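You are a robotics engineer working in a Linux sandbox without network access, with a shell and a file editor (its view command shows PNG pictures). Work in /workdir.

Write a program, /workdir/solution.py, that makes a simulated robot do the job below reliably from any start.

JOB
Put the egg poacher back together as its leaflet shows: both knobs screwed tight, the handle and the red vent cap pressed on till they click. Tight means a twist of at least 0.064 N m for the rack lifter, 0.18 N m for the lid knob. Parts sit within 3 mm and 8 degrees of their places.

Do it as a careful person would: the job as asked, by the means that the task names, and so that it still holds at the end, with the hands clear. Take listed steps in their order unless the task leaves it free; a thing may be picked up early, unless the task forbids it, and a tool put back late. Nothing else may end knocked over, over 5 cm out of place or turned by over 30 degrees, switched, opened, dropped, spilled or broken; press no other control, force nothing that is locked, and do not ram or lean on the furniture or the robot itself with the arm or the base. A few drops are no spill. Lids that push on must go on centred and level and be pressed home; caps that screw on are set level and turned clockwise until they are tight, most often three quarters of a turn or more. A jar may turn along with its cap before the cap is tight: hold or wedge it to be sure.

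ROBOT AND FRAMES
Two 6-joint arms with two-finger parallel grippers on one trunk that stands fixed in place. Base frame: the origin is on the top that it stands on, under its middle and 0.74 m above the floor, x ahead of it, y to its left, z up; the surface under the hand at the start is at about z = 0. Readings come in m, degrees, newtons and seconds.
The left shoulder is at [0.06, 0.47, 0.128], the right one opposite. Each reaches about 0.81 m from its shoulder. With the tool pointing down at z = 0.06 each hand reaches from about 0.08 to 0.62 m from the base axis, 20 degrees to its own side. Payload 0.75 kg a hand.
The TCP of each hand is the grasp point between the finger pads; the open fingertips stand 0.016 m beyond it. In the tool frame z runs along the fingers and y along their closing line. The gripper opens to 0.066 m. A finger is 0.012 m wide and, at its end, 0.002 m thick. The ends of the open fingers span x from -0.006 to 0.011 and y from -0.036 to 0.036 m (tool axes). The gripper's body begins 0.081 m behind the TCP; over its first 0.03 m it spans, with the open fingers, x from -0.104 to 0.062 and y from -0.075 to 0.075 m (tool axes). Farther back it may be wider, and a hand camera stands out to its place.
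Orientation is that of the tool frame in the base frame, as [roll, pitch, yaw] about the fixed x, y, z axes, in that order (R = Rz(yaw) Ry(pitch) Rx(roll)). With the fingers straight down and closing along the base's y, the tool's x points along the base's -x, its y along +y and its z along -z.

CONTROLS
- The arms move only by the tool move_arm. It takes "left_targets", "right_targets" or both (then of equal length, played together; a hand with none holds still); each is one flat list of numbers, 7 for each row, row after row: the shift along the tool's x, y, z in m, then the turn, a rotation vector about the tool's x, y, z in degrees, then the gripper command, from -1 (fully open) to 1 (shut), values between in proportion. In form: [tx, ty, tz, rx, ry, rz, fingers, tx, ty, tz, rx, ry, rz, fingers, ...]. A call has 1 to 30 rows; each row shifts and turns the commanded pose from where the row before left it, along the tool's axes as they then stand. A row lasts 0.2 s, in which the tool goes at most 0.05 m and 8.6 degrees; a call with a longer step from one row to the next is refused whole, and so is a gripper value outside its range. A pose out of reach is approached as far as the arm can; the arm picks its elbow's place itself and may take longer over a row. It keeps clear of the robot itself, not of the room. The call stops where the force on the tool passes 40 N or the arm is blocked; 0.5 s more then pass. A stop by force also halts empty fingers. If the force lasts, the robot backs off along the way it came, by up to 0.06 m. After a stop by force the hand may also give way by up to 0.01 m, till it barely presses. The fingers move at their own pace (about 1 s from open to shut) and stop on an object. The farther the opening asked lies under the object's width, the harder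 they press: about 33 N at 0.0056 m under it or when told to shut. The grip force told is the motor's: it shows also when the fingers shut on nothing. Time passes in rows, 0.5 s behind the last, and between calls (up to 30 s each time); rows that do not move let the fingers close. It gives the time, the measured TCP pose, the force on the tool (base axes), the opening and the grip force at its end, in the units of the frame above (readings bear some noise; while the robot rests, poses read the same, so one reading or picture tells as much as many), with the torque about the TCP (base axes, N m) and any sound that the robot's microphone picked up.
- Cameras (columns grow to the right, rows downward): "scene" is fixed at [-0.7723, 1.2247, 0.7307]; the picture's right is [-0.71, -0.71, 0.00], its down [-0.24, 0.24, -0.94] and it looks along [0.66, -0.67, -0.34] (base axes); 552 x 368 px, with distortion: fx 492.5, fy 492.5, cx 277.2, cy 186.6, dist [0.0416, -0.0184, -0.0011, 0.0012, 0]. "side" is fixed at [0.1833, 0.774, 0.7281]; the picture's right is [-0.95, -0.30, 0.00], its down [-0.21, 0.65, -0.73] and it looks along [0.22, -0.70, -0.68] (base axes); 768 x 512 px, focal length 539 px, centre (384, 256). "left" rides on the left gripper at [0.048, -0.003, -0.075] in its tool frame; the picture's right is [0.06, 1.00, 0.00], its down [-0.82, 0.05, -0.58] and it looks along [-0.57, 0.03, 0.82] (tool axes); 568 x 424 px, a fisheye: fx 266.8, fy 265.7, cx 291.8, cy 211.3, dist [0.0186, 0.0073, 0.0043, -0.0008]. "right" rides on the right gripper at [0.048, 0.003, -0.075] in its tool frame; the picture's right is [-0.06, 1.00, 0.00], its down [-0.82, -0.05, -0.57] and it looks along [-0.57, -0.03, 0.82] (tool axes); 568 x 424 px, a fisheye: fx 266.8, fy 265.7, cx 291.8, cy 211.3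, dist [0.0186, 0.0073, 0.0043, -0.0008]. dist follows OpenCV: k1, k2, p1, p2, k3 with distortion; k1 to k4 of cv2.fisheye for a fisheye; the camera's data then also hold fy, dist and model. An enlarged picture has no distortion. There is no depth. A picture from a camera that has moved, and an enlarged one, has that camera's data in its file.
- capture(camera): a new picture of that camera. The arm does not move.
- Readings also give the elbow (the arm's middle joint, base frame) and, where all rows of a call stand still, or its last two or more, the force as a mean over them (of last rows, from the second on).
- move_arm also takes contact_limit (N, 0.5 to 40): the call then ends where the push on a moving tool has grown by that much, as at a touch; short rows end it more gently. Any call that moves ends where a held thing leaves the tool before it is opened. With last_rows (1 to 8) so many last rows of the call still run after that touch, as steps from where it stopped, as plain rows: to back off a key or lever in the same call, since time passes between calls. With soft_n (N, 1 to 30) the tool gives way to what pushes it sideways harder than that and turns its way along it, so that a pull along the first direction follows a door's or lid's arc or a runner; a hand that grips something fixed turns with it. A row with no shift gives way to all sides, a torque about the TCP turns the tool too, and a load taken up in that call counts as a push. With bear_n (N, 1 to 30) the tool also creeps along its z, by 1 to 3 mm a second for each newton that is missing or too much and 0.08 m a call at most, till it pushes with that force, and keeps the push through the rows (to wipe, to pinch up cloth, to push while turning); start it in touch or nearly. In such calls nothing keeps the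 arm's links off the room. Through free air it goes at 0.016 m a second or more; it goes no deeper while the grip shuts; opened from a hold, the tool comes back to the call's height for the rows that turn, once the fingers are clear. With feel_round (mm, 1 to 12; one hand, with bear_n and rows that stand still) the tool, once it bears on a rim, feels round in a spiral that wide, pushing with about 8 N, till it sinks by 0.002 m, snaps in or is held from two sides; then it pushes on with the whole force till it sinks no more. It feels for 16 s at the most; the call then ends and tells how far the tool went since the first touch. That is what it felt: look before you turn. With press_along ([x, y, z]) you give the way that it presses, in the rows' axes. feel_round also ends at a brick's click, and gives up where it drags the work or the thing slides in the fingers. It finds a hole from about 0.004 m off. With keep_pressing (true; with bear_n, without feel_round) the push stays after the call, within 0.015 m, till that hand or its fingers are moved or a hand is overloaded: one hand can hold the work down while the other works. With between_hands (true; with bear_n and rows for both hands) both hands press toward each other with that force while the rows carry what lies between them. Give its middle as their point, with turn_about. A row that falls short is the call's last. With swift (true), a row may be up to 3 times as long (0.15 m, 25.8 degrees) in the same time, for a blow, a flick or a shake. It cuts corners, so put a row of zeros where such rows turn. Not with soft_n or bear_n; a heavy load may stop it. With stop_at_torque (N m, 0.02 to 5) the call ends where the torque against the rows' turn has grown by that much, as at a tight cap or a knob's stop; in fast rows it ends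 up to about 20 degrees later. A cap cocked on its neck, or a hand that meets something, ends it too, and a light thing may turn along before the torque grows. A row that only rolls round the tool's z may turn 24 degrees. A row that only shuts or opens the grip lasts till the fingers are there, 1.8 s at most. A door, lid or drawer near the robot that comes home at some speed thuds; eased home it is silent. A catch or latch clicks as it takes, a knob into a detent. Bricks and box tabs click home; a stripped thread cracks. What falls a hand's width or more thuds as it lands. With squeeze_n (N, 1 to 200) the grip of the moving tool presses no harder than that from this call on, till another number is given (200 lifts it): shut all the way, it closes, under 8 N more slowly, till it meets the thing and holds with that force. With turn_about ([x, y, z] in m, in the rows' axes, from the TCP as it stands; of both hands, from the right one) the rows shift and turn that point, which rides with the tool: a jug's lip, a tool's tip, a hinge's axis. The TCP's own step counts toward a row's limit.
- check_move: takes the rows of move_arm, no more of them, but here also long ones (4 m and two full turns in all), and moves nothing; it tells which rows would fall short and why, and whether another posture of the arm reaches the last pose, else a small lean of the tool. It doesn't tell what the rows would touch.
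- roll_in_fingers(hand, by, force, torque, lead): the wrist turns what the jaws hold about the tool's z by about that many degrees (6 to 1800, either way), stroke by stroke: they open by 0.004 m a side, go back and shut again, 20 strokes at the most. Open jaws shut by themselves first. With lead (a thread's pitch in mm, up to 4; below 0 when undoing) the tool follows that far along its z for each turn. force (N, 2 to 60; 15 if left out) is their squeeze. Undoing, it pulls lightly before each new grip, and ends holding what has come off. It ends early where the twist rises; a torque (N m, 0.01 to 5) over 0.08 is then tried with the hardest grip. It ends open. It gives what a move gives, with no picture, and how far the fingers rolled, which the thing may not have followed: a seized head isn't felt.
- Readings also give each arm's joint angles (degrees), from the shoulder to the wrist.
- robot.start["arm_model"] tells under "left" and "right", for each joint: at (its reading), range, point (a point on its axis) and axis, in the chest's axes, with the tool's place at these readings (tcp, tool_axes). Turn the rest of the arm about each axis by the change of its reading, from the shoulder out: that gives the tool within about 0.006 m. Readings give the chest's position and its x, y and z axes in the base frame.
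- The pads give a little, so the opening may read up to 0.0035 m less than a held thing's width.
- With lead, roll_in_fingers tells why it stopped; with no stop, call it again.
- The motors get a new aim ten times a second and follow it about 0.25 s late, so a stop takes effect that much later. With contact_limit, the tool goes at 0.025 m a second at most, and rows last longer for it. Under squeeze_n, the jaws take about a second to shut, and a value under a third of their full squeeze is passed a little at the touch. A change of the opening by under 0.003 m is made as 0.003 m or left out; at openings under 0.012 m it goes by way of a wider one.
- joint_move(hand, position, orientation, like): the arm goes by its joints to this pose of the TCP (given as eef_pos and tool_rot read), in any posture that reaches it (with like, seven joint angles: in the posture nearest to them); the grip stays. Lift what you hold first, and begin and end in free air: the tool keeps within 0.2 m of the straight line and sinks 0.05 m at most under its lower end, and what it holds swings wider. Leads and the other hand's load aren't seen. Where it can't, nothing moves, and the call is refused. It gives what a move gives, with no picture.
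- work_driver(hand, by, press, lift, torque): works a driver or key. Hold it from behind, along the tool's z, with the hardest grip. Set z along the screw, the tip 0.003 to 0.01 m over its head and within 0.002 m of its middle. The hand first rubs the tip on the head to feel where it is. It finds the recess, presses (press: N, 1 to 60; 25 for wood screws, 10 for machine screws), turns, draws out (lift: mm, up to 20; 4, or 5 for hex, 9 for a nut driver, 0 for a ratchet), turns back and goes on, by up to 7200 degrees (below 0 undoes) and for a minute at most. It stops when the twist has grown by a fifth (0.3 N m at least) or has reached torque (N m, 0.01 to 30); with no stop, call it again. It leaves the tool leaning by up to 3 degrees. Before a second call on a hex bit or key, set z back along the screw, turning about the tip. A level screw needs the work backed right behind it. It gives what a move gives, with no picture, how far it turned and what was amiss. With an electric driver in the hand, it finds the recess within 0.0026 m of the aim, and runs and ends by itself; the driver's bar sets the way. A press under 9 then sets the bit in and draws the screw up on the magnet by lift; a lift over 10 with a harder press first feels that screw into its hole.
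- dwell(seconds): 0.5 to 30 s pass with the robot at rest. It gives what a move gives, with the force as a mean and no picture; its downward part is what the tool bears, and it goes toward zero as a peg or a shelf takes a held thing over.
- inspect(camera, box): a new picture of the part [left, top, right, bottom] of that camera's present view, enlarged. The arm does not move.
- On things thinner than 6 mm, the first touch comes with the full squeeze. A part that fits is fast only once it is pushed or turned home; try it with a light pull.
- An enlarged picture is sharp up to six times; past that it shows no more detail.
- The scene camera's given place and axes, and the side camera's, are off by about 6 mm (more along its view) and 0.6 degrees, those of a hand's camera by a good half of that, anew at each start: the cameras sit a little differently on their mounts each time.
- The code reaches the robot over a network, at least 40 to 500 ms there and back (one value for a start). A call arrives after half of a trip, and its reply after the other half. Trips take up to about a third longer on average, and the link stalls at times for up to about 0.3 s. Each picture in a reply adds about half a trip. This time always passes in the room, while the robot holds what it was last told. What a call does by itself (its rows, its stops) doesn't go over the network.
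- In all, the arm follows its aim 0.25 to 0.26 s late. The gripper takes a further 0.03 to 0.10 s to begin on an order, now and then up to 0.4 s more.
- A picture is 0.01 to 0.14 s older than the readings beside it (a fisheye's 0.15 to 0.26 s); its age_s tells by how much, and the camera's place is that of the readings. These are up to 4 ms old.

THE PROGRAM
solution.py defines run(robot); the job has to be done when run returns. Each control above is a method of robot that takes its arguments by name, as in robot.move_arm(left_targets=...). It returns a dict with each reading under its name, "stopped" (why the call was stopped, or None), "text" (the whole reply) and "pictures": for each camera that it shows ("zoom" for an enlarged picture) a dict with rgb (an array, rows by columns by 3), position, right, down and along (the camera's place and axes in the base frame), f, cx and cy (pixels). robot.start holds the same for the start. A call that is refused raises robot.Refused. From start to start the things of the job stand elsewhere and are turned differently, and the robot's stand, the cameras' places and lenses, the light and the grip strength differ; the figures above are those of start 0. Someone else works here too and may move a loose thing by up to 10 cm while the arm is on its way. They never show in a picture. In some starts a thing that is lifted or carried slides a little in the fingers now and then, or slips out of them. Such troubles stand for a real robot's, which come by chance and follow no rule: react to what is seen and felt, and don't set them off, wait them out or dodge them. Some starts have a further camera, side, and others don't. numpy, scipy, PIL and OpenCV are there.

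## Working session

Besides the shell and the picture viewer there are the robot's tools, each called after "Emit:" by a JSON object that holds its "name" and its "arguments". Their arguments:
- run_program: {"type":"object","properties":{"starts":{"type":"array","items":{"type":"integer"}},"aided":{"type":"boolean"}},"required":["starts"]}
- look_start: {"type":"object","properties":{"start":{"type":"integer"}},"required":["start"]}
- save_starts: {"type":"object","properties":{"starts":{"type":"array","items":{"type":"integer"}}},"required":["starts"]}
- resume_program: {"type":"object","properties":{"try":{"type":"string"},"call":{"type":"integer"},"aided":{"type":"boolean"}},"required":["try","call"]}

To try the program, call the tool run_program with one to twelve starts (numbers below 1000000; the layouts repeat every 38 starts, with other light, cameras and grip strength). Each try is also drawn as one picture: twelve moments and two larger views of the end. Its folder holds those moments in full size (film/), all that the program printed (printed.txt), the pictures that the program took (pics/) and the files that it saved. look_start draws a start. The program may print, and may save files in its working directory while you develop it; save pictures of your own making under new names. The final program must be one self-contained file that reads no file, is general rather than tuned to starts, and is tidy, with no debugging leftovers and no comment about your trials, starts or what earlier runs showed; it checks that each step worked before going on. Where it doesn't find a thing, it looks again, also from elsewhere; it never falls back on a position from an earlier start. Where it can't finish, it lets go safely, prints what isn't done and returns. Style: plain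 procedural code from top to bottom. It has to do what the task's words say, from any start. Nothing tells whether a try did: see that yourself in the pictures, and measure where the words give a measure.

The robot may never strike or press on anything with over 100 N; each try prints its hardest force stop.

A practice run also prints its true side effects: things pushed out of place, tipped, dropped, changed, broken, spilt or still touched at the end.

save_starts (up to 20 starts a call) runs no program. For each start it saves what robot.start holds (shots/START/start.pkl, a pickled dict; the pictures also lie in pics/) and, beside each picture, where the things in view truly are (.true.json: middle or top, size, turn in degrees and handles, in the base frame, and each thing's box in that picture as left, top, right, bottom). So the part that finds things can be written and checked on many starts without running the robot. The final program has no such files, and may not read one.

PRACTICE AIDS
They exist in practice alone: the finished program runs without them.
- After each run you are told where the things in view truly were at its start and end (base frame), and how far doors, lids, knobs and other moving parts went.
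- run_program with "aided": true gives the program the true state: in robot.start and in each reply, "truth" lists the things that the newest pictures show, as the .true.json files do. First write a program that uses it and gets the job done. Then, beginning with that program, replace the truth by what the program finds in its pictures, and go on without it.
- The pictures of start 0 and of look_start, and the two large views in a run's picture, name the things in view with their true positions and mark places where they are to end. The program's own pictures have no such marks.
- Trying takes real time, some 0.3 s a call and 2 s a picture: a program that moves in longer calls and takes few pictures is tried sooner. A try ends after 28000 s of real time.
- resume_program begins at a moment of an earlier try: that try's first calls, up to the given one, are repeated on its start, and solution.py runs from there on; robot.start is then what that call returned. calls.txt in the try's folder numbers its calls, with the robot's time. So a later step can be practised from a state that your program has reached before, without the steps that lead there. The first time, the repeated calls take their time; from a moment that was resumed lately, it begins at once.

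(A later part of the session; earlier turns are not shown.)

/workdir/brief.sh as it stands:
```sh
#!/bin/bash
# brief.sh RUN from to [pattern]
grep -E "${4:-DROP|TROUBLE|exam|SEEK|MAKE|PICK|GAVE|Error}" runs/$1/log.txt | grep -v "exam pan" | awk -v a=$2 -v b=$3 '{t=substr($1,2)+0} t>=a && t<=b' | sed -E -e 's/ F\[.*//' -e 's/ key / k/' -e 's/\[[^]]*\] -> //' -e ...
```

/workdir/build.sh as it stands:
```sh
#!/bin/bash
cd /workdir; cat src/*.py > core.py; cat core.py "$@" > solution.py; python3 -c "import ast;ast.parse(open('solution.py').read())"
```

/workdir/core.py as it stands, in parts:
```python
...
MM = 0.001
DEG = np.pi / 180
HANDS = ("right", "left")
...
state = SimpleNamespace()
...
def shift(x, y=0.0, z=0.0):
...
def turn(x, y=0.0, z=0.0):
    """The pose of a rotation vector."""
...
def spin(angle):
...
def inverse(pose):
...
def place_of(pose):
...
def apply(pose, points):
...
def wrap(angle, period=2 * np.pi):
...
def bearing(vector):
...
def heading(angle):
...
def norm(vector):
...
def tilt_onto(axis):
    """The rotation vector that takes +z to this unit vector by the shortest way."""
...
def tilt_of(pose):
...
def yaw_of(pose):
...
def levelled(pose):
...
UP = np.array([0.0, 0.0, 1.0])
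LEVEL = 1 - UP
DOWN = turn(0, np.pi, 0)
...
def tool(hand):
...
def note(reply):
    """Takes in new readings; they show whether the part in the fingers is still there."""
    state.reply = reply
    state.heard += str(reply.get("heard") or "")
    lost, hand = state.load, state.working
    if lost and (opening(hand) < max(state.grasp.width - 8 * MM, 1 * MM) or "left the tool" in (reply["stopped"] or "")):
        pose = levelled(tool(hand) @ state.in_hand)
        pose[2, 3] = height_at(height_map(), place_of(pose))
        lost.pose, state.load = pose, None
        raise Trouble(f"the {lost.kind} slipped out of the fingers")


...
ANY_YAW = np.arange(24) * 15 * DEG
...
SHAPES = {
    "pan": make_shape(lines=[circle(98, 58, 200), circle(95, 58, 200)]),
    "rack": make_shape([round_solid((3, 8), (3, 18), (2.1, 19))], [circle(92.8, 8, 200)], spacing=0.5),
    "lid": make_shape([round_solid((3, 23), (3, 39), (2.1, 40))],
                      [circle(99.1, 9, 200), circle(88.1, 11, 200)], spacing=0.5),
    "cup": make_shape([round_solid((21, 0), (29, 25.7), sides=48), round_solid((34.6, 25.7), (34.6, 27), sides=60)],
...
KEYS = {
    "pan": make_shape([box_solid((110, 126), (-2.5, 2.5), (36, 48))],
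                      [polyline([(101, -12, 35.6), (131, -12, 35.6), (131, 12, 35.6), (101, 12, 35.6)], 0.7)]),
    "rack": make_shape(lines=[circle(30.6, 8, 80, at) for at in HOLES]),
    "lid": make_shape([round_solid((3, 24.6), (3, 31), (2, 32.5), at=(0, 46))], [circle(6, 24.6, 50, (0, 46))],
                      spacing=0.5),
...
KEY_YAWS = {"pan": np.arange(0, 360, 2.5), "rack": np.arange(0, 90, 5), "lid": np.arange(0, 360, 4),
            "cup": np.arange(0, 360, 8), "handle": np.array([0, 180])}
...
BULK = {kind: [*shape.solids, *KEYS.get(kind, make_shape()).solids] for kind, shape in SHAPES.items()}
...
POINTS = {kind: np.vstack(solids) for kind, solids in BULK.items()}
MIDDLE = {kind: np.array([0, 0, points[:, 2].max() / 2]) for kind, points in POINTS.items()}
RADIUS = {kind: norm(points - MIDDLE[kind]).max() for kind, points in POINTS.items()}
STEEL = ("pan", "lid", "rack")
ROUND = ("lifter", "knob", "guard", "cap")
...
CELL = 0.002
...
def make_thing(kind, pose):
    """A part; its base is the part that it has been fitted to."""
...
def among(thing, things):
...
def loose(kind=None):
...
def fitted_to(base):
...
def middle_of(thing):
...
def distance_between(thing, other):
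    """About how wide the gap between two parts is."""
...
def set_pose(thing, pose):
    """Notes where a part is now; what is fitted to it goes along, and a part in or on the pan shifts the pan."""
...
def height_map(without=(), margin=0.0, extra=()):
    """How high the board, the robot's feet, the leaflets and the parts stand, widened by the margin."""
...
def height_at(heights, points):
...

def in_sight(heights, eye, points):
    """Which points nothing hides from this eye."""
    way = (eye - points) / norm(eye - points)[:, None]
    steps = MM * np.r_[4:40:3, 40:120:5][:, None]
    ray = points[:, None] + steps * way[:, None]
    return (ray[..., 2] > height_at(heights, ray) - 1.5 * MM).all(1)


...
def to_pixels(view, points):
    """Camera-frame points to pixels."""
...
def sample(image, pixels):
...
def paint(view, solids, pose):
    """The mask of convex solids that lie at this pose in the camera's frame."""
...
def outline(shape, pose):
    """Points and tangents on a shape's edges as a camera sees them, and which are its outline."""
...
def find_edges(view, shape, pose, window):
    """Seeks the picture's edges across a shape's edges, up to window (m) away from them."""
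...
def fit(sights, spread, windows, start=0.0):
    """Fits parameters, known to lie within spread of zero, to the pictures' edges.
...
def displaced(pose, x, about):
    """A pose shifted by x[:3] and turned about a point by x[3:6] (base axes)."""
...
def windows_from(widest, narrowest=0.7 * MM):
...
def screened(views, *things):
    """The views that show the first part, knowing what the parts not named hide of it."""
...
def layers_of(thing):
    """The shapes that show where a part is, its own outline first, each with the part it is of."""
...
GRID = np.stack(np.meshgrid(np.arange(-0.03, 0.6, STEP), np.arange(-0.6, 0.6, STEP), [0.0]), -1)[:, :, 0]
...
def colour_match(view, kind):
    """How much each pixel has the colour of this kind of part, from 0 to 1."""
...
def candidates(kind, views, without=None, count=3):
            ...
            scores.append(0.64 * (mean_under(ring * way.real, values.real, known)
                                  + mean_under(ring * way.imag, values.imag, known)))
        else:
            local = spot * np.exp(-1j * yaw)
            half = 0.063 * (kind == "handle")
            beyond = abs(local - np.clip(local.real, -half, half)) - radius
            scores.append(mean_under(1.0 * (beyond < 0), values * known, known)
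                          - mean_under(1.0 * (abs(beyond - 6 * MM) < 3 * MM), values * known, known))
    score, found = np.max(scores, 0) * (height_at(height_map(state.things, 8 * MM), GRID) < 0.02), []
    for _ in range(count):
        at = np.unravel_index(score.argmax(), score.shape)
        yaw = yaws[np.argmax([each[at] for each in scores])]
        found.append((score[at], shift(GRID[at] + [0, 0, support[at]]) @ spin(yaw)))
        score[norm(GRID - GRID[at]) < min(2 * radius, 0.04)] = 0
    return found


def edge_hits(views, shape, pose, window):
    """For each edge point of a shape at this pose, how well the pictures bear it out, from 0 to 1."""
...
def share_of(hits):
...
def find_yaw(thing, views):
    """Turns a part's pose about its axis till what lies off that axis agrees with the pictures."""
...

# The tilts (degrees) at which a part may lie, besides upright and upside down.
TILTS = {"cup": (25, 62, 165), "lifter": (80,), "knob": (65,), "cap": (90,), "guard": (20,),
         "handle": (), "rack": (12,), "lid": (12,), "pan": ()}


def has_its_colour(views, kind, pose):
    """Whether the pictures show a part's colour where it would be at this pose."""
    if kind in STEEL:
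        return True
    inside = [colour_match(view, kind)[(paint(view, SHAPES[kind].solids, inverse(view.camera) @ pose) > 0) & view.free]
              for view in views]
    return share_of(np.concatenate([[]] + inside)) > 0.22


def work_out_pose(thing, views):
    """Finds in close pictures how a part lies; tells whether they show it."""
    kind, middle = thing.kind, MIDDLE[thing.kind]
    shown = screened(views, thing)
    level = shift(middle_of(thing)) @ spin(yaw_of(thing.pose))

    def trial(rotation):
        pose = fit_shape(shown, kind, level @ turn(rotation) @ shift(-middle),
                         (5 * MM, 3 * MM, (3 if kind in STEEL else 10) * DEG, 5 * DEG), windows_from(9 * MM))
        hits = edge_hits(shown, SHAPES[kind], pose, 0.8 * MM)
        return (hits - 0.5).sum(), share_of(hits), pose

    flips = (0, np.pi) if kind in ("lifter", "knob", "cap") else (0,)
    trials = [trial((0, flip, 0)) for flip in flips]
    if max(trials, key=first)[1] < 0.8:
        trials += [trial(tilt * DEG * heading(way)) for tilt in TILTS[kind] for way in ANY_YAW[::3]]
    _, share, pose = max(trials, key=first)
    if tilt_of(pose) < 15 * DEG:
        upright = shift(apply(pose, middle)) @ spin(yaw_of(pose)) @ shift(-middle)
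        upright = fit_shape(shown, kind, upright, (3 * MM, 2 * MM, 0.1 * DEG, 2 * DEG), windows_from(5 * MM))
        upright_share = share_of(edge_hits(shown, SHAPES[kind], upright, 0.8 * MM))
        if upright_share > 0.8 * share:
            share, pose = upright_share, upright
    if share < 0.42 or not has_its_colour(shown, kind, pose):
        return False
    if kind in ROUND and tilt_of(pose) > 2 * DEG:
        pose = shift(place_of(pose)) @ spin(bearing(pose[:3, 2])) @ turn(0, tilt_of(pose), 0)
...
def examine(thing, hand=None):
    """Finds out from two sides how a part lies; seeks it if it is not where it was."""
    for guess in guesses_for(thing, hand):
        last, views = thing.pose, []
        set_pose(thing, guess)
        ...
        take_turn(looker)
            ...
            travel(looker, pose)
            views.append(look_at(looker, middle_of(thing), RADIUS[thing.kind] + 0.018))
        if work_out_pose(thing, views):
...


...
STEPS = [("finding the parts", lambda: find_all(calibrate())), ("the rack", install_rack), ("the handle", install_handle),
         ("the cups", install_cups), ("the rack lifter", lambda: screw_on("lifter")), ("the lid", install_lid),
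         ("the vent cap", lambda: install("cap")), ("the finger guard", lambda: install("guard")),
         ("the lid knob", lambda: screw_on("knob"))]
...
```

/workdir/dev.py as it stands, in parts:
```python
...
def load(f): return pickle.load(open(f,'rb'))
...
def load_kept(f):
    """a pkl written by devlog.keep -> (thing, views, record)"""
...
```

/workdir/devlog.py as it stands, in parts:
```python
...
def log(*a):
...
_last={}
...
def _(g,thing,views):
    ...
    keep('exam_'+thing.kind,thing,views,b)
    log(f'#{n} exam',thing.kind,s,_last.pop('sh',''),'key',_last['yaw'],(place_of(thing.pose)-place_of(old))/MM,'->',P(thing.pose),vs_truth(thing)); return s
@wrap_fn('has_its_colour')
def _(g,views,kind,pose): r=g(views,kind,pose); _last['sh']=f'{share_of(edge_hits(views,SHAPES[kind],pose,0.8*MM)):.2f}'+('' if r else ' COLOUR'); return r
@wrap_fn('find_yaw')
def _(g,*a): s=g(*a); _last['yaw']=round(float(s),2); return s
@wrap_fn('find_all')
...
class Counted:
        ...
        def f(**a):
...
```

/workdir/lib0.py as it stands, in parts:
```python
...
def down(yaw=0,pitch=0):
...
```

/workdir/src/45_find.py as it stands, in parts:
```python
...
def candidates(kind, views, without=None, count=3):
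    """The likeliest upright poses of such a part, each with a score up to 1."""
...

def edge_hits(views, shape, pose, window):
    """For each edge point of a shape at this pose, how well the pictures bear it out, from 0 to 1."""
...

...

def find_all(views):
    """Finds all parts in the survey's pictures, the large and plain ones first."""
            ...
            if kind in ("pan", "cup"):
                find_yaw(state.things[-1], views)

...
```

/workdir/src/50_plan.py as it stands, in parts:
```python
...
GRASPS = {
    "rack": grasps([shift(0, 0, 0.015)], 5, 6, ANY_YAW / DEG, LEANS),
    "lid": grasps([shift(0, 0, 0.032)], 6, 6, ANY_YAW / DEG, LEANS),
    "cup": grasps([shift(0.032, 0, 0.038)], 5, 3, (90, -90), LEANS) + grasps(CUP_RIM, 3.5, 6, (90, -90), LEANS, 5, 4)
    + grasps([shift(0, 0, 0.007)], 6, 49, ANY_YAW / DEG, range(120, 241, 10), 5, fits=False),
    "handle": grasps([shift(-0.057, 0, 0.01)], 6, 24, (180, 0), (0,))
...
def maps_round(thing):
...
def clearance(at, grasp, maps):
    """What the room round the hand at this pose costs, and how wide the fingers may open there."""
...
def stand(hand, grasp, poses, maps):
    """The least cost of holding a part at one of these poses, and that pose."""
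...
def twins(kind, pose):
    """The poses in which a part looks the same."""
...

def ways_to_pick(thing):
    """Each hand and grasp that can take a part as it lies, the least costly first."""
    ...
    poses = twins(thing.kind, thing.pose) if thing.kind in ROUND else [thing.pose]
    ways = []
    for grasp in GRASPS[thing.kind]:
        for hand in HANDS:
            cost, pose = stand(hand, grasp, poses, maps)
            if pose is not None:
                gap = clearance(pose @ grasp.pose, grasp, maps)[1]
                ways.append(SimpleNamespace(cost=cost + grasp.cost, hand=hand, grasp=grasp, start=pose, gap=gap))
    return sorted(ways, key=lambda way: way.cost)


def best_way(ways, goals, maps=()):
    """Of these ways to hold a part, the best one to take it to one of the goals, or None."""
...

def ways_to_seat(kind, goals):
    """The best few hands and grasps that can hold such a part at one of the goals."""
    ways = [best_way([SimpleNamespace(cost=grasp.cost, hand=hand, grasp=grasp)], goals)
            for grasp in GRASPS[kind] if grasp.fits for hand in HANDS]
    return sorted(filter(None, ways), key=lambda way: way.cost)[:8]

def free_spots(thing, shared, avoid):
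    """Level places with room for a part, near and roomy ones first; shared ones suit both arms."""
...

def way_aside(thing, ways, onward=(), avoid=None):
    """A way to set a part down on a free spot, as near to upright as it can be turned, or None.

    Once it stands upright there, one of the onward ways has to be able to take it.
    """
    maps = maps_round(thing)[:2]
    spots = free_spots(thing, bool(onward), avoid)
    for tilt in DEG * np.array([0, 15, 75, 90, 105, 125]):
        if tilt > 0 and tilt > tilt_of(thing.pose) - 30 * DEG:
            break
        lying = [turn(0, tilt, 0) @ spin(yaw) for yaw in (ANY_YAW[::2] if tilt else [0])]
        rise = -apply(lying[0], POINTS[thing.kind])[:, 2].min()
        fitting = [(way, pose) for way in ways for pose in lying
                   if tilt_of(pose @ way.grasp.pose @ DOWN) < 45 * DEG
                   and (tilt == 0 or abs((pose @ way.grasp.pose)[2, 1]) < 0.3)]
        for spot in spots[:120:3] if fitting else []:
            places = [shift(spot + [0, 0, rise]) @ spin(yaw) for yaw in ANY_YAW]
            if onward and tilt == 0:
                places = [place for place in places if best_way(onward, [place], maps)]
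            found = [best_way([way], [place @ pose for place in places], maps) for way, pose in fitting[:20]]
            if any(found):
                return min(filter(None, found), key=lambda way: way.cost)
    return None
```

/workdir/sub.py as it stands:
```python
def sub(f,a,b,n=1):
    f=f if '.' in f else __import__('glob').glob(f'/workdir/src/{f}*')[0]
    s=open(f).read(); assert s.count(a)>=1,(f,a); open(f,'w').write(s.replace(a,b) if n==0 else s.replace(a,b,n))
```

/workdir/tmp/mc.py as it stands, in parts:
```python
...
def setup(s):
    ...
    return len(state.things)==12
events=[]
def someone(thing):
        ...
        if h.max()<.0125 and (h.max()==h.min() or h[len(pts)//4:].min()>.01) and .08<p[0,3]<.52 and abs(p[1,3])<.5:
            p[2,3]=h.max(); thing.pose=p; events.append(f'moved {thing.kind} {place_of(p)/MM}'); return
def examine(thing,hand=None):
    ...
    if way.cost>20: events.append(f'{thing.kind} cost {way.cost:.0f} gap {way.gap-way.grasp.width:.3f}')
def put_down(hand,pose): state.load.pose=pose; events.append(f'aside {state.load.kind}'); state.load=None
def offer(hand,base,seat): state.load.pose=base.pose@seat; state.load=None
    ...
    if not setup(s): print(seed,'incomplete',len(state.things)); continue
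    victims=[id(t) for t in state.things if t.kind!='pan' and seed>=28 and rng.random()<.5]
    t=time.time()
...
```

```bash
cd /workdir && ./py - <<'EOF'
from sub import sub
sub('25','''def in_sight(heights, eye, points):''','''def fallen(thing, pose):
    """How a part lies that has fallen flat from this pose onto whatever is under it."""
    length, width = POINTS[thing.kind][:, :2].max(0)
    spots = np.mgrid[-length:length:CELL, -width:width:CELL, 0:1].reshape(3, -1).T
    spots = spots[np.hypot(np.maximum(abs(spots[:, 0]) - length + width, 0), spots[:, 1]) < width - 3 * MM]
    spots = apply(spin(yaw_of(pose)), spots)
    slopes = np.mgrid[-0.5:0.51:0.05, -0.5:0.51:0.05, 0:1].reshape(3, -1).T
    lifts = (height_at(height_map([thing]), place_of(pose) + spots) - slopes @ spots.T).max(1)
    normal = UP - slopes[lifts.argmin()]
    return shift(place_of(pose) * LEVEL + lifts.min() * UP) @ turn(tilt_onto(normal / norm(normal))) @ spin(yaw_of(pose))


def in_sight(heights, eye, points):''')
sub('20','''        pose = levelled(tool(hand) @ state.in_hand)
        pose[2, 3] = height_at(height_map(), place_of(pose))
        lost.pose, state.load = pose, None
''','''        lost.pose, state.load = fallen(lost, tool(hand) @ state.in_hand), None
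''')
s=open('src/45_find.py').read()
i=s.index('# The tilts (degrees)')
s=s[:i]+'''# The tilts (degrees) at which a part may lie, besides upright and upside down.
TILTS = {"cup": (22, 42, 62, 100, 140, 165), "lifter": (45, 80, 110), "knob": (30, 65, 100), "cap": (60, 90, 120),
         "guard": (20, 45), "handle": (), "rack": (12,), "lid": (12,), "pan": ()}


def has_its_colour(views, kind, pose):
    """Whether the pictures show a part's colour where it would be at this pose."""
    if kind in STEEL:
        return True
    inside = [colour_match(view, kind)[(paint(view, SHAPES[kind].solids, inverse(view.camera) @ pose) > 0) & view.free]
              for view in views]
    return share_of(np.concatenate([[]] + inside)) > 0.22


def middle_by_colour(thing, views):
    """The point near a part's place where all pictures show most of its colour, other parts left out."""
    points = middle_of(thing) + MM * np.mgrid[-36:37:3, -36:37:3, -36:37:3].reshape(3, 25, -1).T
    others = [apply(other.pose, solid) for other in state.things
              if other is not thing and other.kind not in STEEL for solid in BULK[other.kind]]
    score = np.zeros(points.shape[:2])
    for view in views:
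        seen = apply(inverse(view.camera), points)
        match = colour_match(view, thing.kind) * view.free * (paint(view, others, inverse(view.camera)) == 0)
        blur = 0.45 * RADIUS[thing.kind] * view.focal[0] / norm(seen).mean()
        match = cv2.GaussianBlur(match, (0, 0), blur, borderType=cv2.BORDER_CONSTANT)
        score += np.log(sample(match, to_pixels(view, seen)) + 0.02)
    return points.reshape(-1, 3)[score.argmax()]


def ways_to_lie(thing, views):
    """The poses from which a part is sought that does not stand plainly where it was."""
    kind, poses = thing.kind, []
    if kind in ("rack", "lid", "handle", "guard"):
        poses += [fallen(thing, shift(way) @ thing.pose) for way in [0 * UP] + [0.012 * heading(yaw) for yaw in ANY_YAW[::4]]]
    turns = [np.zeros(3)] + [tilt * DEG * heading(way) for tilt in TILTS[kind] for way in ANY_YAW[::3]]
    middle = middle_of(thing) if kind in (*STEEL, "handle") else middle_by_colour(thing, views)
    return poses + [shift(middle) @ turn(rotation) @ spin(yaw_of(thing.pose)) @ shift(-MIDDLE[kind]) for rotation in turns]


def fit_closely(views, kind, pose, spread, widest):
    """Like fit_shape, but each picture may be a little off; returns the pose's merit, its share of edges and itself."""
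    side, height, tilt, yaw = spread
    about = apply(pose, MIDDLE[kind])

    def sights(x):
        return [(view, SHAPES[kind], shift(*off) @ inverse(view.camera) @ displaced(pose, x, about))
                for view, off in zip(views, x[6:].reshape(-1, 2))]

    x, _ = fit(sights, [side, side, height, tilt, tilt, yaw] + [0.5 * MM] * 2 * len(views), windows_from(widest))
    hits = np.concatenate([[]] + [edge_hits([view], shape, view.camera @ seen, 0.8 * MM) for view, shape, seen in sights(x)])
    count = sum(len(outline(shape, seen)[0]) for _, shape, seen in sights(x))
    return (hits - 0.5).sum(), hits.sum() / max(len(hits), 0.3 * count, 1), displaced(pose, x, about)


def is_taken(thing, pose):
    """Whether another part is known to be at this place."""
    middle = apply(pose, MIDDLE[thing.kind])
    return any(norm(middle_of(other) - middle) < 0.6 * min(RADIUS[other.kind], RADIUS[thing.kind])
               for other in state.things if other is not thing and other.kind not in STEEL and thing.kind not in STEEL)


def work_out_pose(thing, views):
    """Finds in close pictures how a part lies; tells whether they show it."""
    kind, middle = thing.kind, MIDDLE[thing.kind]
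    shown = screened(views, thing)

    def trial(pose):
        found = fit_closely(shown, kind, pose, (5 * MM, 4 * MM, (3 if kind in STEEL else 10) * DEG, 5 * DEG), 9 * MM)
        return (-np.inf, 0, pose) if is_taken(thing, found[2]) else found

    flips = (0, np.pi) if kind in ("lifter", "knob", "cap") else (0,)
    trials = [trial(thing.pose @ shift(middle) @ turn(0, flip, 0) @ shift(-middle)) for flip in flips]
    if max(trials, key=first)[1] < 0.8 and not thing.base and kind != "pan":
        trials += map(trial, ways_to_lie(thing, views))
        trials += [trial(pose @ shift(middle) @ turn(0, flip, 0) @ shift(-middle))
                   for _, _, pose in sorted(trials, key=first)[-3:] for flip in flips]
    _, share, pose = max(trials, key=first)
    if tilt_of(pose) < 15 * DEG:
        upright = shift(apply(pose, middle)) @ spin(yaw_of(pose)) @ shift(-middle)
        _, upright_share, upright = fit_closely(shown, kind, upright, (3 * MM, 2 * MM, 0.1 * DEG, 2 * DEG), 5 * MM)
        if upright_share > 0.85 * share:
            share, pose = upright_share, upright
    state.dbg = share
    if share < 0.42 or not has_its_colour(shown, kind, pose):
        return False
    if kind in ROUND and tilt_of(pose) > 2 * DEG:
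        pose = shift(place_of(pose)) @ spin(bearing(pose[:3, 2])) @ turn(0, tilt_of(pose), 0)
    set_pose(thing, pose)
    state.dbgk = 1
    if kind in KEYS:
        state.dbgk = find_yaw(thing, views)
    return True


'''
open('src/45_find.py','w').write(s)
EOF
./build.sh devlog.py; cat > tmp/exam.py <<'EOF'
from dev import *
import core as C
from multiprocessing import Pool
def one(f):
    thing,views,D=load_kept(f[5:]); t=time.time(); g0=middle_of(thing)
    T=[t for t in D['truth'] or [] if t['name'].split()[-1]==thing.kind]
    if not T: return None
    if FALL and thing.kind in ('rack','lid','handle') and not thing.base: thing.pose=fallen(thing,thing.pose)
    state.dbgk=-1; ok=work_out_pose(thing,views); m=middle_of(thing) if thing.kind!='pan' else apply(thing.pose,[.016,0,.029])
    tr=min(T,key=lambda t:norm(np.array(t['centre'])-m)); e=(np.array(tr['centre'])-m)/MM
    return dict(f=f,kind=thing.kind,ok=ok,share=state.dbg,key=state.dbgk,e=e,tilt=tilt_of(thing.pose)/DEG,tt=tr['tilt'],t=time.time()-t,g=(np.array(tr['centre'])-g0)/MM,base=thing.base is not None,pose=thing.pose)
FALL=True
if __name__=='__main__':
    fs=sorted(f for a in sys.argv[2:] for f in glob.glob('runs/'+a))
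    with Pool(2) as p: R=[r for r in p.map(one,fs,1) if r]
    pickle.dump(R,open('tmp/'+sys.argv[1]+'.pkl','wb'))
    for r in R:
        good=r['ok'] and norm(r['e'][1:])<8 and abs(r['e'][0])<14 and abs(r['tilt']-r['tt'])<7
        if not good or r['tt']>5 or r['share']<.55:
            print('good' if good else 'WRONG' if r['ok'] else 'none',r['f'][5:-4],f"sh{r['share']:.2f} k{r['key']:.2f} e{r['e'].round().astype(int)} tilt{r['tilt']:.0f}/{r['tt']} guess{r['g'].round().astype(int)} {r['t']:.0f}s")
    print(len(R),'total time',sum(r['t'] for r in R))
EOF
./py tmp/exam.py e1 '034_start1[5679]/0[01]*exam_rack.pkl' '034_start2[45]/0[01]*exam_rack.pkl' '034_start20/0[3-5]*exam_handle.pkl' '034_start20/1[3-7]*exam_cup.pkl' '034_start23/1[3-9]*exam_cup.pkl'
```

```text
none 034_start15/019_exam_rack sh0.35 k-1.00 e[  13 -235   -9] tilt16/0 guess[  10 -236   30] 1s
good 034_start16/011_exam_rack sh0.86 k0.91 e[ 0  4 -1] tilt20/20 guess[-1  1 32] 0s
good 034_start16/016_exam_rack sh0.86 k0.89 e[1 4 0] tilt20/20 guess[ 6  3 33] 0s
none 034_start16/018_exam_rack sh0.28 k-1.00 e[ -50 -127  -21] tilt28/20 guess[ -47 -123   33] 1s
good 034_start17/011_exam_rack sh0.84 k0.84 e[-1  2 -2] tilt12/11 guess[-7 -1 18] 1s
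good 034_start17/016_exam_rack sh0.83 k0.83 e[-1  2 -2] tilt12/11 guess[ 1 -1 19] 0s
good 034_start19/011_exam_rack sh0.86 k0.82 e[-4  1 -1] tilt19/19 guess[-5 -2 29] 0s
none 034_start19/019_exam_rack sh0.32 k-1.00 e[ -68 -405   -9] tilt17/19 guess[ -71 -405   29] 1s
good 034_start20/037_exam_handle sh0.92 k0.76 e[-9 -1 -3] tilt18/18 guess[-9 -4 24] 0s
good 034_start20/045_exam_handle sh0.87 k0.86 e[-10  -3  -1] tilt18/18 guess[-9 -3 24] 0s
good 034_start20/051_exam_handle sh0.95 k0.96 e[-10  -3  -2] tilt18/18 guess[-4 -7 18] 0s
good 034_start20/059_exam_handle sh0.93 k0.78 e[-9 -1 -2] tilt18/18 guess[-10  -3  24] 0s
good 034_start20/132_exam_cup sh0.71 k0.67 e[-9 -2 -1] tilt54/54 guess[-15 -34 -10] 2s
good 034_start20/137_exam_cup sh0.75 k0.59 e[-9 -2 -1] tilt54/54 guess[-12 -19  -9] 2s
good 034_start20/142_exam_cup sh0.75 k0.83 e[-10  -2  -2] tilt54/54 guess[-7  1 -7] 2s
good 034_start20/158_exam_cup sh0.80 k0.74 e[-9 -3  0] tilt36/36 guess[ -4 -16 -15] 2s
good 034_start20/163_exam_cup sh0.81 k0.78 e[-9 -2 -1] tilt36/36 guess[-11  -7 -15] 2s
good 034_start20/169_exam_cup sh0.80 k0.70 e[-8 -2 -1] tilt36/36 guess[-11   0 -10] 2s
good 034_start20/175_exam_cup sh0.80 k0.70 e[-9 -3 -1] tilt36/36 guess[-10  -1  -9] 2s
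good 034_start23/130_exam_cup sh0.66 k0.91 e[4 3 0] tilt37/37 guess[-3  3 10] 2s
good 034_start23/135_exam_cup sh0.68 k0.93 e[ 4  3 -1] tilt37/37 guess[  3   3 -16] 2s
good 034_start23/140_exam_cup sh0.91 k0.84 e[ 4  5 -1] tilt38/37 guess[  5   0 -17] 2s
good 034_start23/146_exam_cup sh0.67 k0.89 e[ 4  3 -1] tilt37/37 guess[  7   3 -11] 2s
good 034_start23/151_exam_cup sh0.68 k0.91 e[4 3 0] tilt37/37 guess[  0  10 -16] 2s
good 034_start23/156_exam_cup sh0.91 k0.82 e[ 4  4 -1] tilt37/37 guess[  6  -2 -16] 2s
good 034_start23/162_exam_cup sh0.67 k0.90 e[ 4  3 -1] tilt37/37 guess[  6   3 -10] 2s
good 034_start23/167_exam_cup sh0.67 k0.90 e[ 4  3 -1] tilt37/37 guess[  1  10 -16] 2s
good 034_start23/172_exam_cup sh0.91 k0.79 e[ 4  4 -1] tilt38/37 guess[  6  -2 -16] 2s
good 034_start23/188_exam_cup sh0.68 k0.94 e[ 4  4 -1] tilt37/37 guess[  2   4 -16] 2s
good 034_start23/195_exam_cup sh0.91 k0.85 e[ 4  4 -1] tilt37/37 guess[  6  -2 -16] 2s
good 034_start24/011_exam_rack sh0.86 k0.81 e[-2 -3 -1] tilt7/7 guess[-2 -5 51] 0s
none 034_start24/019_exam_rack sh0.30 k-1.00 e[   9 -308   16] tilt17/7 guess[   6 -308   54] 1s
good 034_start25/011_exam_rack sh0.87 k0.84 e[ 2 -1 -1] tilt16/16 guess[-2 -8 24] 1s
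good 034_start25/016_exam_rack sh0.81 k0.85 e[1 0 0] tilt15/16 guess[ 2  2 25] 0s
46 total time 59.49972748756409
```

```bash
cd /workdir && sed -i 's/^FALL=True/FALL=False/' tmp/exam.py && timeout 570 ./py tmp/exam.py e2 '028_*/*exam_*.pkl' '033_*/*exam_*.pkl' | cut -c1-150 | head -70
```

```text
none 028_start14/029_exam_handle sh0.23 k-1.00 e[25 50  1] tilt0/0 guess[25 50  1] 1s
good 028_start14/080_exam_cup sh0.88 k0.82 e[7 0 1] tilt20/20 guess[11 -4  7] 0s
good 028_start18/054_exam_cup sh0.89 k0.83 e[-5  4  1] tilt24/24 guess[-1  2  7] 0s
good 028_start21/073_exam_rack sh0.55 k0.39 e[ 4 -3 -1] tilt0/0 guess[5 1 0] 1s
good 028_start21/078_exam_pan sh0.43 k0.77 e[ 1 -1 -1] tilt0/0 guess[ -3 -10  -1] 0s
none 028_start22/017_exam_rack sh0.19 k-1.00 e[-13 -39   0] tilt0/0 guess[-13 -39   0] 1s
good 028_start22/063_exam_cup sh0.84 k0.77 e[2 1 2] tilt21/21 guess[ 5 -1  6] 0s
none 028_start22/078_exam_cup sh0.03 k-1.00 e[-14 -98   1] tilt0/0 guess[-14 -98   1] 2s
good 028_start6/059_exam_cup sh0.91 k0.84 e[5 0 0] tilt24/24 guess[6 0 6] 0s
none 033_start10/032_exam_handle sh0.40 k-1.00 e[-22 -68  -2] tilt0/0 guess[-22 -68  -2] 0s
none 033_start12/051_exam_cup sh0.17 k-1.00 e[ 40 -79   1] tilt0/0 guess[ 40 -79   1] 3s
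WRONG 033_start13/009_exam_pan sh0.95 k0.36 e[-17 -12  -2] tilt0/0 guess[  0 -17  -1] 0s
none 033_start4/033_exam_cup sh0.41 k-1.00 e[-23  59  -1] tilt0/0 guess[-23  59  -1] 2s
none 033_start5/010_exam_rack sh0.23 k-1.00 e[40 30 -1] tilt0/0 guess[40 30 -1] 1s
420 total time 167.93736934661865
```

```bash
cd /workdir && ./py - <<'EOF'
from sub import sub
s=open('src/45_find.py').read()
i=s.index('def edge_hits('); j=s.index('def find_all(')
s=s[:i]+'''def edge_hits(sights, window):
    """For each edge point in these sights, how well the pictures bear it out, from 0 to 1."""
    found = [find_edges(*sight, window) for sight in sights]
    return np.concatenate([[]] + [edges.weight * np.exp(-(edges.miss / edges.reach) ** 2) for edges in found if edges])


def share_of(hits):
    return hits.sum() / max(len(hits), 25)


def fit_pose(views, kind, pose, spread, windows, keys=()):
    """Refines a part's pose in pictures that may each be a little off; returns it with its sights.

    spread is how well its x and y, z, tilt and yaw are known; keys are further shapes with their seats on it.
    """
    side, height, tilt, yaw = spread
    about = apply(pose, MIDDLE[kind])

    def sights(x):
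        moved = displaced(pose, x, about)
        seen = [shift(*off) @ inverse(view.camera) @ moved for view, off in zip(views, x[6:].reshape(-1, 2))]
        return [(view, shape, at @ seat)
                for shape, seat in [(SHAPES[kind], np.eye(4)), *keys] for view, at in zip(views, seen)]

    x, _ = fit(sights, [side, side, height, tilt, tilt, yaw] + [0.5 * MM] * 2 * len(views), windows)
    return displaced(pose, x, about), sights(x)


def find_yaw(thing, views):
    """The share of the edges off a part's axis that are found at its likeliest turn, and its pose at that turn."""
    keys = [(shape, inverse(thing.pose) @ owner.pose) for shape, owner in layers_of(thing)[1:]]
    views = screened(views, thing, *fitted_to(thing))

    def roughly(pose):
        return share_of(edge_hits([(view, shape, inverse(view.camera) @ pose @ seat)
                                   for view in views for shape, seat in keys], 2.5 * MM))

    def refined(pose):
        moved, sights = fit_pose(views, thing.kind, pose, (0.5 * MM, 0.5 * MM, 0.5 * DEG, 3 * DEG), windows_from(4 * MM), keys)
        return share_of(edge_hits(sights[len(views):], 0.8 * MM)), pose @ spin(yaw_of(inverse(pose) @ moved))

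    poses = sorted((thing.pose @ spin(yaw * DEG) for yaw in KEY_YAWS[thing.kind]), key=roughly)
    return max(map(refined, poses[-6:]), key=first)


def ranked_candidates(kind, views, without=None):
    """The likeliest poses of such a part in wide pictures, best first, each with a score up to 2."""
    ranked = []
    for score, pose in candidates(kind, views, without):
        shown = screened(views, make_thing(kind, pose), without)
        pose, sights = fit_pose(shown, kind, pose, (4 * MM, 1 * MM, 0.3 * DEG, 6 * DEG), windows_from(7 * MM, 2 * MM))
        ranked.append((score + share_of(edge_hits(sights, 2 * MM)), pose))
    return sorted(ranked, key=first, reverse=True)


'''+s[j:]
i=s.index('def fit_closely('); j=s.index('def is_taken(')
s=s[:i]+s[j:]
i=s.index('def work_out_pose(')
s=s[:i]+'''def work_out_pose(thing, views):
    """Finds in close pictures how a part lies; tells whether they show it."""
    kind, middle = thing.kind, MIDDLE[thing.kind]
    shown, is_loose = screened(views, thing), among(thing, loose())

    def trial(pose, tilt=(3 if kind in STEEL else 10) * DEG):
        pose, sights = fit_pose(shown, kind, pose, (5 * MM, 4 * MM, tilt, 5 * DEG), windows_from(9 * MM))
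        hits = edge_hits(sights, 0.8 * MM) * (not is_taken(thing, pose))
        edges = sum(len(outline(shape, seen)[0]) for _, shape, seen in sights)
        return (hits - 0.5).sum(), hits.sum() / max(len(hits), 0.3 * edges, 1), pose

    def both_ways_up(pose):
        flips = (0, np.pi) if kind in ("lifter", "knob", "cap") else (0,)
        return [trial(pose @ shift(middle) @ turn(0, flip, 0) @ shift(-middle)) for flip in flips]

    trials = both_ways_up(thing.pose)
    if is_loose and max(trials, key=first)[1] < 0.8:
        trials += map(trial, ways_to_lie(thing, views))
        for _, _, pose in sorted(trials, key=first)[-3:]:
            trials += both_ways_up(pose)
    _, share, pose = max(trials, key=first)
    if tilt_of(pose) < 15 * DEG:
        _, upright_share, upright = trial(shift(apply(pose, middle)) @ spin(yaw_of(pose)) @ shift(-middle), 0.1 * DEG)
        if upright_share > 0.85 * share:
            share, pose = upright_share, upright
    state.dbg = share
    if share < (0.5 if is_loose else 0.33) or not has_its_colour(shown, kind, pose):
        return False
    if kind in ROUND and tilt_of(pose) > 2 * DEG:
        pose = shift(place_of(pose)) @ spin(bearing(pose[:3, 2])) @ turn(0, tilt_of(pose), 0)
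    set_pose(thing, pose)
    state.dbgk = 1
    if kind in KEYS:
        state.dbgk, pose = find_yaw(thing, views)
        set_pose(thing, pose)
    return True


'''
s=s.replace('''                find_yaw(state.things[-1], views)''','''                state.things[-1].pose = find_yaw(state.things[-1], views)[1]''')
open('src/45_find.py','w').write(s)
s=open('tmp/exam.py').read()
s=s.replace("return dict(f=f,","ye=wrap(yaw_of(thing.pose)/DEG-tr['yaw']-(90 if thing.kind=='cup' else 0),90 if thing.kind=='rack' else 360) if thing.kind in KEYS else 0\n    return dict(ye=ye,f=f,")
s=s.replace("and abs(r['tilt']-r['tt'])<7","and abs(r['tilt']-r['tt'])<7 and (abs(r['ye'])<5 or r['tt']>10)").replace("e{r['e']","ye{r['ye']:.0f} e{r['e']")
s+='''    for k in SHAPES:
        for b in (False,True):
            G=[r for r in R if r['kind']==k and r['base']==b and r['ok'] and r['tt']<5]
            if G: print(k,b,len(G),'share',np.percentile([r['share'] for r in G],[0,10,50]).round(2),'key',np.percentile([r['key'] for r in G],[0,10,50]).round(2),'yaw',np.percentile([r['ye'] for r in G],[0,10,50,90,100]).round(1))
'''
open('tmp/exam.py','w').write(s)
EOF
./build.sh devlog.py;  timeout 570 ./py tmp/exam.py e2 '028_*/*exam_*.pkl' '033_*/*exam_*.pkl' | cut -c1-150 | head -70
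```

```text
none 028_start14/029_exam_handle sh0.23 k-1.00 ye-6 e[25 50  1] tilt0/0 guess[25 50  1] 0s
good 028_start14/080_exam_cup sh0.88 k0.79 ye2 e[7 0 1] tilt20/20 guess[11 -4  7] 0s
good 028_start18/054_exam_cup sh0.89 k0.82 ye1 e[-5  4  1] tilt24/24 guess[-1  2  7] 0s
good 028_start21/073_exam_rack sh0.55 k0.41 ye0 e[ 4 -3 -1] tilt0/0 guess[5 1 0] 1s
none 028_start22/017_exam_rack sh0.20 k-1.00 ye11 e[-13 -39   0] tilt0/0 guess[-13 -39   0] 1s
good 028_start22/063_exam_cup sh0.84 k0.71 ye4 e[2 1 2] tilt21/21 guess[ 5 -1  6] 0s
none 028_start22/078_exam_cup sh0.03 k-1.00 ye-1 e[-14 -98   1] tilt0/0 guess[-14 -98   1] 2s
good 028_start6/059_exam_cup sh0.91 k0.76 ye-1 e[5 0 0] tilt24/24 guess[6 0 6] 0s
none 033_start10/032_exam_handle sh0.41 k-1.00 ye0 e[-22 -68  -2] tilt0/0 guess[-22 -68  -2] 0s
none 033_start12/051_exam_cup sh0.17 k-1.00 ye-2 e[ 40 -79   1] tilt0/0 guess[ 40 -79   1] 2s
WRONG 033_start13/009_exam_pan sh0.95 k0.34 ye80 e[-18 -12  -2] tilt0/0 guess[  0 -17  -1] 1s
none 033_start4/033_exam_cup sh0.41 k-1.00 ye-0 e[-23  59  -1] tilt0/0 guess[-23  59  -1] 2s
none 033_start5/010_exam_rack sh0.27 k-1.00 ye1 e[40 30 -1] tilt0/0 guess[40 30 -1] 1s
420 total time 207.29685521125793
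pan False 79 share [0.69 0.82 0.93] key [0.34 0.58 0.74] yaw [-1.2 -0.5  0.3  0.8 80.3]
rack False 21 share [0.68 0.74 0.78] key [0.78 0.8  0.86] yaw [-0.8 -0.7  0.2  0.7  1.2]
rack True 41 share [0.55 0.74 0.83] key [0.41 0.46 0.62] yaw [-1.  -0.3  0.5  1.8  2.7]
lid False 16 share [0.66 0.87 0.92] key [0.78 0.81 0.87] yaw [-0.5 -0.4  0.2  0.8  1. ]
lid True 28 share [0.77 0.83 0.89] key [0.56 0.63 0.75] yaw [-0.7 -0.3  0.3  0.8  0.9]
cup False 73 share [0.65 0.86 0.89] key [0.65 0.7  0.78] yaw [-2.5 -1.6  0.5  2.   2.5]
handle False 21 share [0.76 0.83 0.89] key [0.48 0.83 0.97] yaw [-1.  -0.5  0.3  0.8  0.8]
handle True 32 share [0.9  0.93 0.94] key [0.9  0.91 0.98] yaw [-0.6 -0.4  0.3  0.8  1.1]
lifter False 16 share [0.9  0.93 0.95] key [1. 1. 1.] yaw [0. 0. 0. 0. 0.]
knob False 27 share [0.88 0.93 0.95] key [1. 1. 1.] yaw [0. 0. 0. 0. 0.]
guard False 28 share [0.89 0.98 0.98] key [1. 1. 1.] yaw [0. 0. 0. 0. 0.]
cap False 27 share [0.97 0.99 0.99] key [1. 1. 1.] yaw [0. 0. 0. 0. 0.]
```

```bash
cd /workdir && ./py - <<'EOF'
from sub import sub
sub('45','''    if share < (0.5 if is_loose else 0.33) or''','''    if share < (0.55 if is_loose else 0.4) or''')
sub('45','''        state.dbgk, pose = find_yaw(thing, views)
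        set_pose(thing, pose)
''','''        share, pose = find_yaw(thing, views)
        state.dbgk = share
        if share > 0.5 or kind != "pan":
            set_pose(thing, pose)
''')
sub('45','''    score, found = np.max(scores, 0) * (height_at(height_map(state.things, 8 * MM), GRID) < 0.02), []
''','''    score, found = np.max(scores, 0) * (height_at(height_map(state.things, 8 * MM), GRID) < 0.02), []
    for thing in state.things:
        if thing is not without and thing.kind in STEEL and kind in STEEL and not thing.base:
            score[norm((GRID - place_of(thing.pose)) * LEVEL) < 0.05] = 0
''')
s=open('src/50_plan.py').read()
i=s.index('def way_aside(')
s=s[:i]+'''def way_aside(thing, ways, onward=(), avoid=None):
    """A way to set a part down on a free spot, as near to upright as it can be turned, or None.

    Standing upright there, it has to suit one of the onward ways; lying, it has to suit being stood up.
    """
    kind, maps, now = thing.kind, maps_round(thing)[:2], tilt_of(thing.pose)
    spots = free_spots(thing, bool(onward), avoid)
    righting = [way for way in all_ways(kind) if kind in ROUND and tilt_of(way.grasp.pose @ DOWN) < 55 * DEG]
    tilts = [tilt for tilt in DEG * np.array([15, 75, 90, 105, 125]) if tilt < now - 30 * DEG]
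    for tilt in [0, *tilts] + [now] * bool(righting and now > 45 * DEG):
        then = onward if tilt == 0 else righting if tilt > 45 * DEG else ()
        for pose in [turn(0, tilt, 0) @ spin(yaw) for yaw in (ANY_YAW[::2] if tilt else [0])]:
            pose[2, 3] = -apply(pose, POINTS[kind])[:, 2].min()
            fitting = [way for way in ways if tilt_of(pose @ way.grasp.pose @ DOWN) < 45 * DEG
                       and (tilt == 0 or abs((pose @ way.grasp.pose)[2, 1]) < 0.3)]
            for spot in spots[:120:3] if fitting else []:
                goals = [shift(spot) @ spin(yaw) @ pose for yaw in ANY_YAW]
                goals = [goal for goal in goals if not then or best_way(then, twins(kind, goal)[::12], maps)]
                if way := best_way(fitting[:20], goals, maps):
                    return way
    return None


'''
open('src/50_plan.py','w').write(s)
sub('50','''def ways_to_seat(kind, goals):
    """The best few hands and grasps that can hold such a part at one of the goals."""
    ways = [best_way([SimpleNamespace(cost=grasp.cost, hand=hand, grasp=grasp)], goals)
            for grasp in GRASPS[kind] if grasp.fits for hand in HANDS]
''','''def ways_to_seat(kind, goals):
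    """The best few hands and grasps that can hold such a part at one of the goals."""
    ways = [best_way([way], goals) for way in all_ways(kind) if way.grasp.fits]
''')
sub('50','''def ways_to_pick(thing):''','''def all_ways(kind):
    return [SimpleNamespace(cost=grasp.cost, hand=hand, grasp=grasp) for grasp in GRASPS[kind] for hand in HANDS]


def ways_to_pick(thing):''')
s=open('src/50_plan.py').read()
i=s.index('    ways = []\n'); j=s.index('def best_way(')
s=s[:i]+'''    ways = []
    for way in all_ways(thing.kind):
        cost, way.start = stand(way.hand, way.grasp, poses, maps)
        if way.start is not None:
            way.cost, way.gap = way.cost + cost, clearance(way.start @ way.grasp.pose, way.grasp, maps)[1]
            ways.append(way)
    return sorted(ways, key=lambda way: way.cost)


'''+s[j:]
open('src/50_plan.py','w').write(s)
sub('60','RADIUS[thing.kind] + 0.018))','RADIUS[thing.kind] + 0.03))')
s=open('devlog.py').read()
s=s.replace("""_last['sh']=f'{share_of(edge_hits(views,SHAPES[kind],pose,0.8*MM)):.2f}'+('' if r else ' COLOUR')""","""_last['sh']=('' if r else ' COLOUR')""")
s=s.replace("_last.pop('sh','')","f'{state.dbg:.2f}'+_last.pop('sh','')").replace("round(float(s),2); return s","round(float(s[0]),2); return s")
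open('devlog.py','w').write(s)
s=open('tmp/mc.py').read()
s=s.replace("def put_down(hand,pose): state.load.pose=pose;","""REST=dict(lifter=80,knob=65,cap=90)
def settle(k,pose):
    t=tilt_of(pose)/DEG; m=apply(pose,MIDDLE[k]); ax=tilt_onto(pose[:3,2]); ax=ax/(norm(ax)+1e-9)
    if t<1: return pose
    n=0 if t<30 else REST[k] if k in REST else 0 if t<95 else 165
    p=turn(ax*n*DEG)@spin(yaw_of(pose)); p=shift(m*LEVEL-apply(p,MIDDLE[k])*LEVEL)@p
    if k in ROUND and n: p=shift(place_of(p))@spin(bearing(p[:3,2]))@turn(0,tilt_of(p),0)
    P=apply(p,POINTS[k]); p[2,3]=(height_at(height_map(state.things),P)-P[:,2]).max(); return p
def put_down(hand,pose): state.load.pose=settle(state.load.kind,pose);""")
s=s.replace("events.append(f'aside {state.load.kind}')","events.append(f'aside {state.load.kind} {tilt_of(pose)/DEG:.0f}')")
s=s.replace("            p[2,3]=h.max(); thing.pose=p;","""            p[2,3]=h.max(); k=thing.kind
            if LIE and k in('cup','lifter','knob','cap'):
                p=settle(k,shift(apply(p,MIDDLE[k]))@turn(heading(rng.uniform(0,7))*(165*DEG if k=='cup' else 1.5))@spin(rng.uniform(0,7))@shift(-MIDDLE[k]))
                if height_at(H,apply(p,POINTS[k])).max()>.013: continue
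            thing.pose=p;""").replace("{place_of(p)/MM}')","{place_of(p)/MM} {p[:3,2]}')")
s=s.replace("events=[]","events=[]; LIE=__import__('os').environ.get('LIE')")
s=s.replace("rng.random()<.5]","rng.random()<(.3 if LIE else .5)]")
open('tmp/mc.py','w').write(s)
EOF
./build.sh devlog.py; export LIE=1; (timeout 500 ./py tmp/mc.py $(seq 28 2 139) > tmp/mc0.txt 2>&1 &  timeout 500 ./py tmp/mc.py $(seq 29 2 139) > tmp/mc1.txt 2>&1; wait); cat tmp/mc0.txt tmp/mc1.txt | wc -l; sort -n tmp/mc0.txt tmp/mc1.txt | grep -E "FAIL|Error" | sed -E "s/(\"!trouble[^\"]*\", )+/T /; s/.*FAIL/FAIL/" | cut -c1-500; sort -n tmp/mc0.txt tmp/mc1.txt | grep ok | head -12 | cut -c1-200
```

```text
112
FAIL fitting the knob could not be done 3s ['moved knob [ 431.97 -114.02   21.84] [0.82 0.38 0.42]', T "!trouble the knob can't be taken as it lies"]
FAIL bringing the pan into reach could not be done 3s ['moved knob [ 385.67 -144.     21.84] [0.84 0.33 0.42]', T "!trouble the knob can't be taken as it lies"]
FAIL fitting the lifter could not be done 78s ['aside knob 0', T "!trouble the lifter can't be taken as it lies"]
FAIL fitting the cap could not be done 3s ['moved rack [ 339.62 -304.94   12.  ] [0. 0. 1.]', 'moved handle [ 444.27 -331.55   12.  ] [0. 0. 1.]', 'moved cup [94.38  5.49 50.35] [ 0.1  -0.24 -0.97]', 'cup cost 20 gap 0.014', 'aside cup 90', 'moved cap [311.36 473.18   7.45] [ 0.71 -0.7   0.  ]', T "!trouble the cap can't be taken as it lies"]
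FAIL fitting the knob could not be done 3s ['moved handle [ 477.03 -266.12   12.  ] [0. 0. 1.]', 'moved cup [221.11  95.55  59.98] [-0.12  0.23 -0.97]', 'aside cup 90', 'moved lid [351.04 302.02  12.  ] [0. 0. 1.]', 'moved knob [ 403.64 -280.93   21.84] [0.51 0.75 0.42]', T "!trouble the knob can't be taken as it lies"]
FAIL fitting the lifter could not be done 71s ['moved knob [ 433.37 -340.97   21.84] [0.89 0.18 0.42]', 'moved cup [205.17 275.64  57.92] [ 0.2   0.17 -0.97]', 'cup cost 34 gap 0.014', 'aside cup 90', T "!trouble the lifter can't be taken as it lies"]
FAIL fitting the knob could not be done 3s ['moved knob [ 475.94 -111.54   21.84] [0.15 0.89 0.42]', T "!trouble the knob can't be taken as it lies"]
28 0 ok 3s ['aside cup 90', 'aside cup 90']
29 1 ok 3s ['aside cup 90', 'cup cost 20 gap 0.014', 'aside cup 90', 'aside cap 15']
30 2 ok 2s ['aside cup 90']
31 3 ok 2s ['aside cup 90', 'lifter cost 30 gap 0.008']
32 4 ok 2s []
33 5 ok 2s ['aside cup 90']
34 6 ok 2s ['aside handle 0', 'aside cup 90']
35 7 ok 2s ['aside cup 90']
36 8 ok 2s ['aside cap 15']
37 9 ok 2s ['aside knob 0', 'aside cup 90', 'aside cap 15']
38 10 ok 2s ['cup cost 41 gap 0.014', 'aside cup 90']
39 11 ok 2s ['aside knob 0', 'aside cup 90', 'lifter cost 34 gap 0.008']
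```

```bash
cd /workdir && ./py - <<'EOF'
from sub import sub
sub('50','''        for pose in [turn(0, tilt, 0) @ spin(yaw) for yaw in (ANY_YAW[::2] if tilt else [0])]:
            pose[2, 3] = -apply(pose, POINTS[kind])[:, 2].min()
''','''        settled = twins(kind, lying(kind, min(tilt, 80 * DEG)))[::12]
        for pose in [lying(kind, tilt, yaw) for yaw in (ANY_YAW[::2] if tilt else [0])]:
''')
sub('50','''                goals = [shift(spot) @ spin(yaw) @ pose for yaw in ANY_YAW]
                goals = [goal for goal in goals if not then or best_way(then, twins(kind, goal)[::12], maps)]
''','''                places = [shift(spot) @ spin(yaw) for yaw in ANY_YAW]
                goals = [place @ pose for place in places if not then or best_way(then, place @ np.array(settled), maps)]
''')
sub('50','''def way_aside(thing, ways, onward=(), avoid=None):''','''def lying(kind, tilt, yaw=0.0):
    """A part's pose on level ground, turned about its axis and tilted."""
    pose = turn(0, tilt, 0) @ spin(yaw)
    return shift(0, 0, -apply(pose, POINTS[kind])[:, 2].min()) @ pose


def way_aside(thing, ways, onward=(), avoid=None):''')
EOF
./build.sh devlog.py; grep -h FAIL tmp/mc0.txt tmp/mc1.txt | awk '{print $1}' | tr '\n' ' '; cat > tmp/mc2.py <<'EOF'
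import sys; sys.path.insert(0,'tmp')
import mc
from dev import *
import core as C
old=C.make_way
def mw(thing,*a):
    try: old(thing,*a)
    except Trouble:
        w=ways_to_pick(thing); print(thing.kind,place_of(thing.pose)/MM,thing.pose[:3,2],len(w),[(x.hand,round(x.cost),round(tilt_of(x.grasp.pose@DOWN)/DEG)) for x in w[:6]], [(o.kind,round(distance_between(thing,o)/MM)) for o in state.things if o is not thing and distance_between(thing,o)<.03]); raise SystemExit
C.make_way=mw
for seed in map(int,sys.argv[1:]):
    s=seed%28; mc.rng=np.random.default_rng(seed); mc.setup(s)
    mc.victims=[id(t) for t in state.things if t.kind!='pan' and seed>=28 and mc.rng.random()<.3]
    try:
        for n,f in STEPS[1:]: f()
        print(seed,'ok')
    except SystemExit: pass
EOF
LIE=1 ./py tmp/mc2.py $(grep -h FAIL tmp/mc0.txt tmp/mc1.txt | awk '{print $1}')
```

```text
76 102 134 69 93 115 121 knob [ 385.67 -144.     21.84] [0.84 0.33 0.42] 0 [] [('pan', 1)]
cap [311.36 473.18   7.45] [ 0.71 -0.7   0.  ] 0 [] []
knob [ 475.94 -111.54   21.84] [0.15 0.89 0.42] 0 [] [('pan', -27), ('rack', 12), ('cup', 16), ('lid', 15)]
knob [ 431.97 -114.02   21.84] [0.82 0.38 0.42] 0 [] [('pan', -33), ('rack', 6), ('cup', 9), ('lid', 9), ('handle', 22)]
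93 ok
knob [ 403.64 -280.93   21.84] [0.51 0.75 0.42] 0 [] [('handle', -16)]
121 ok
```

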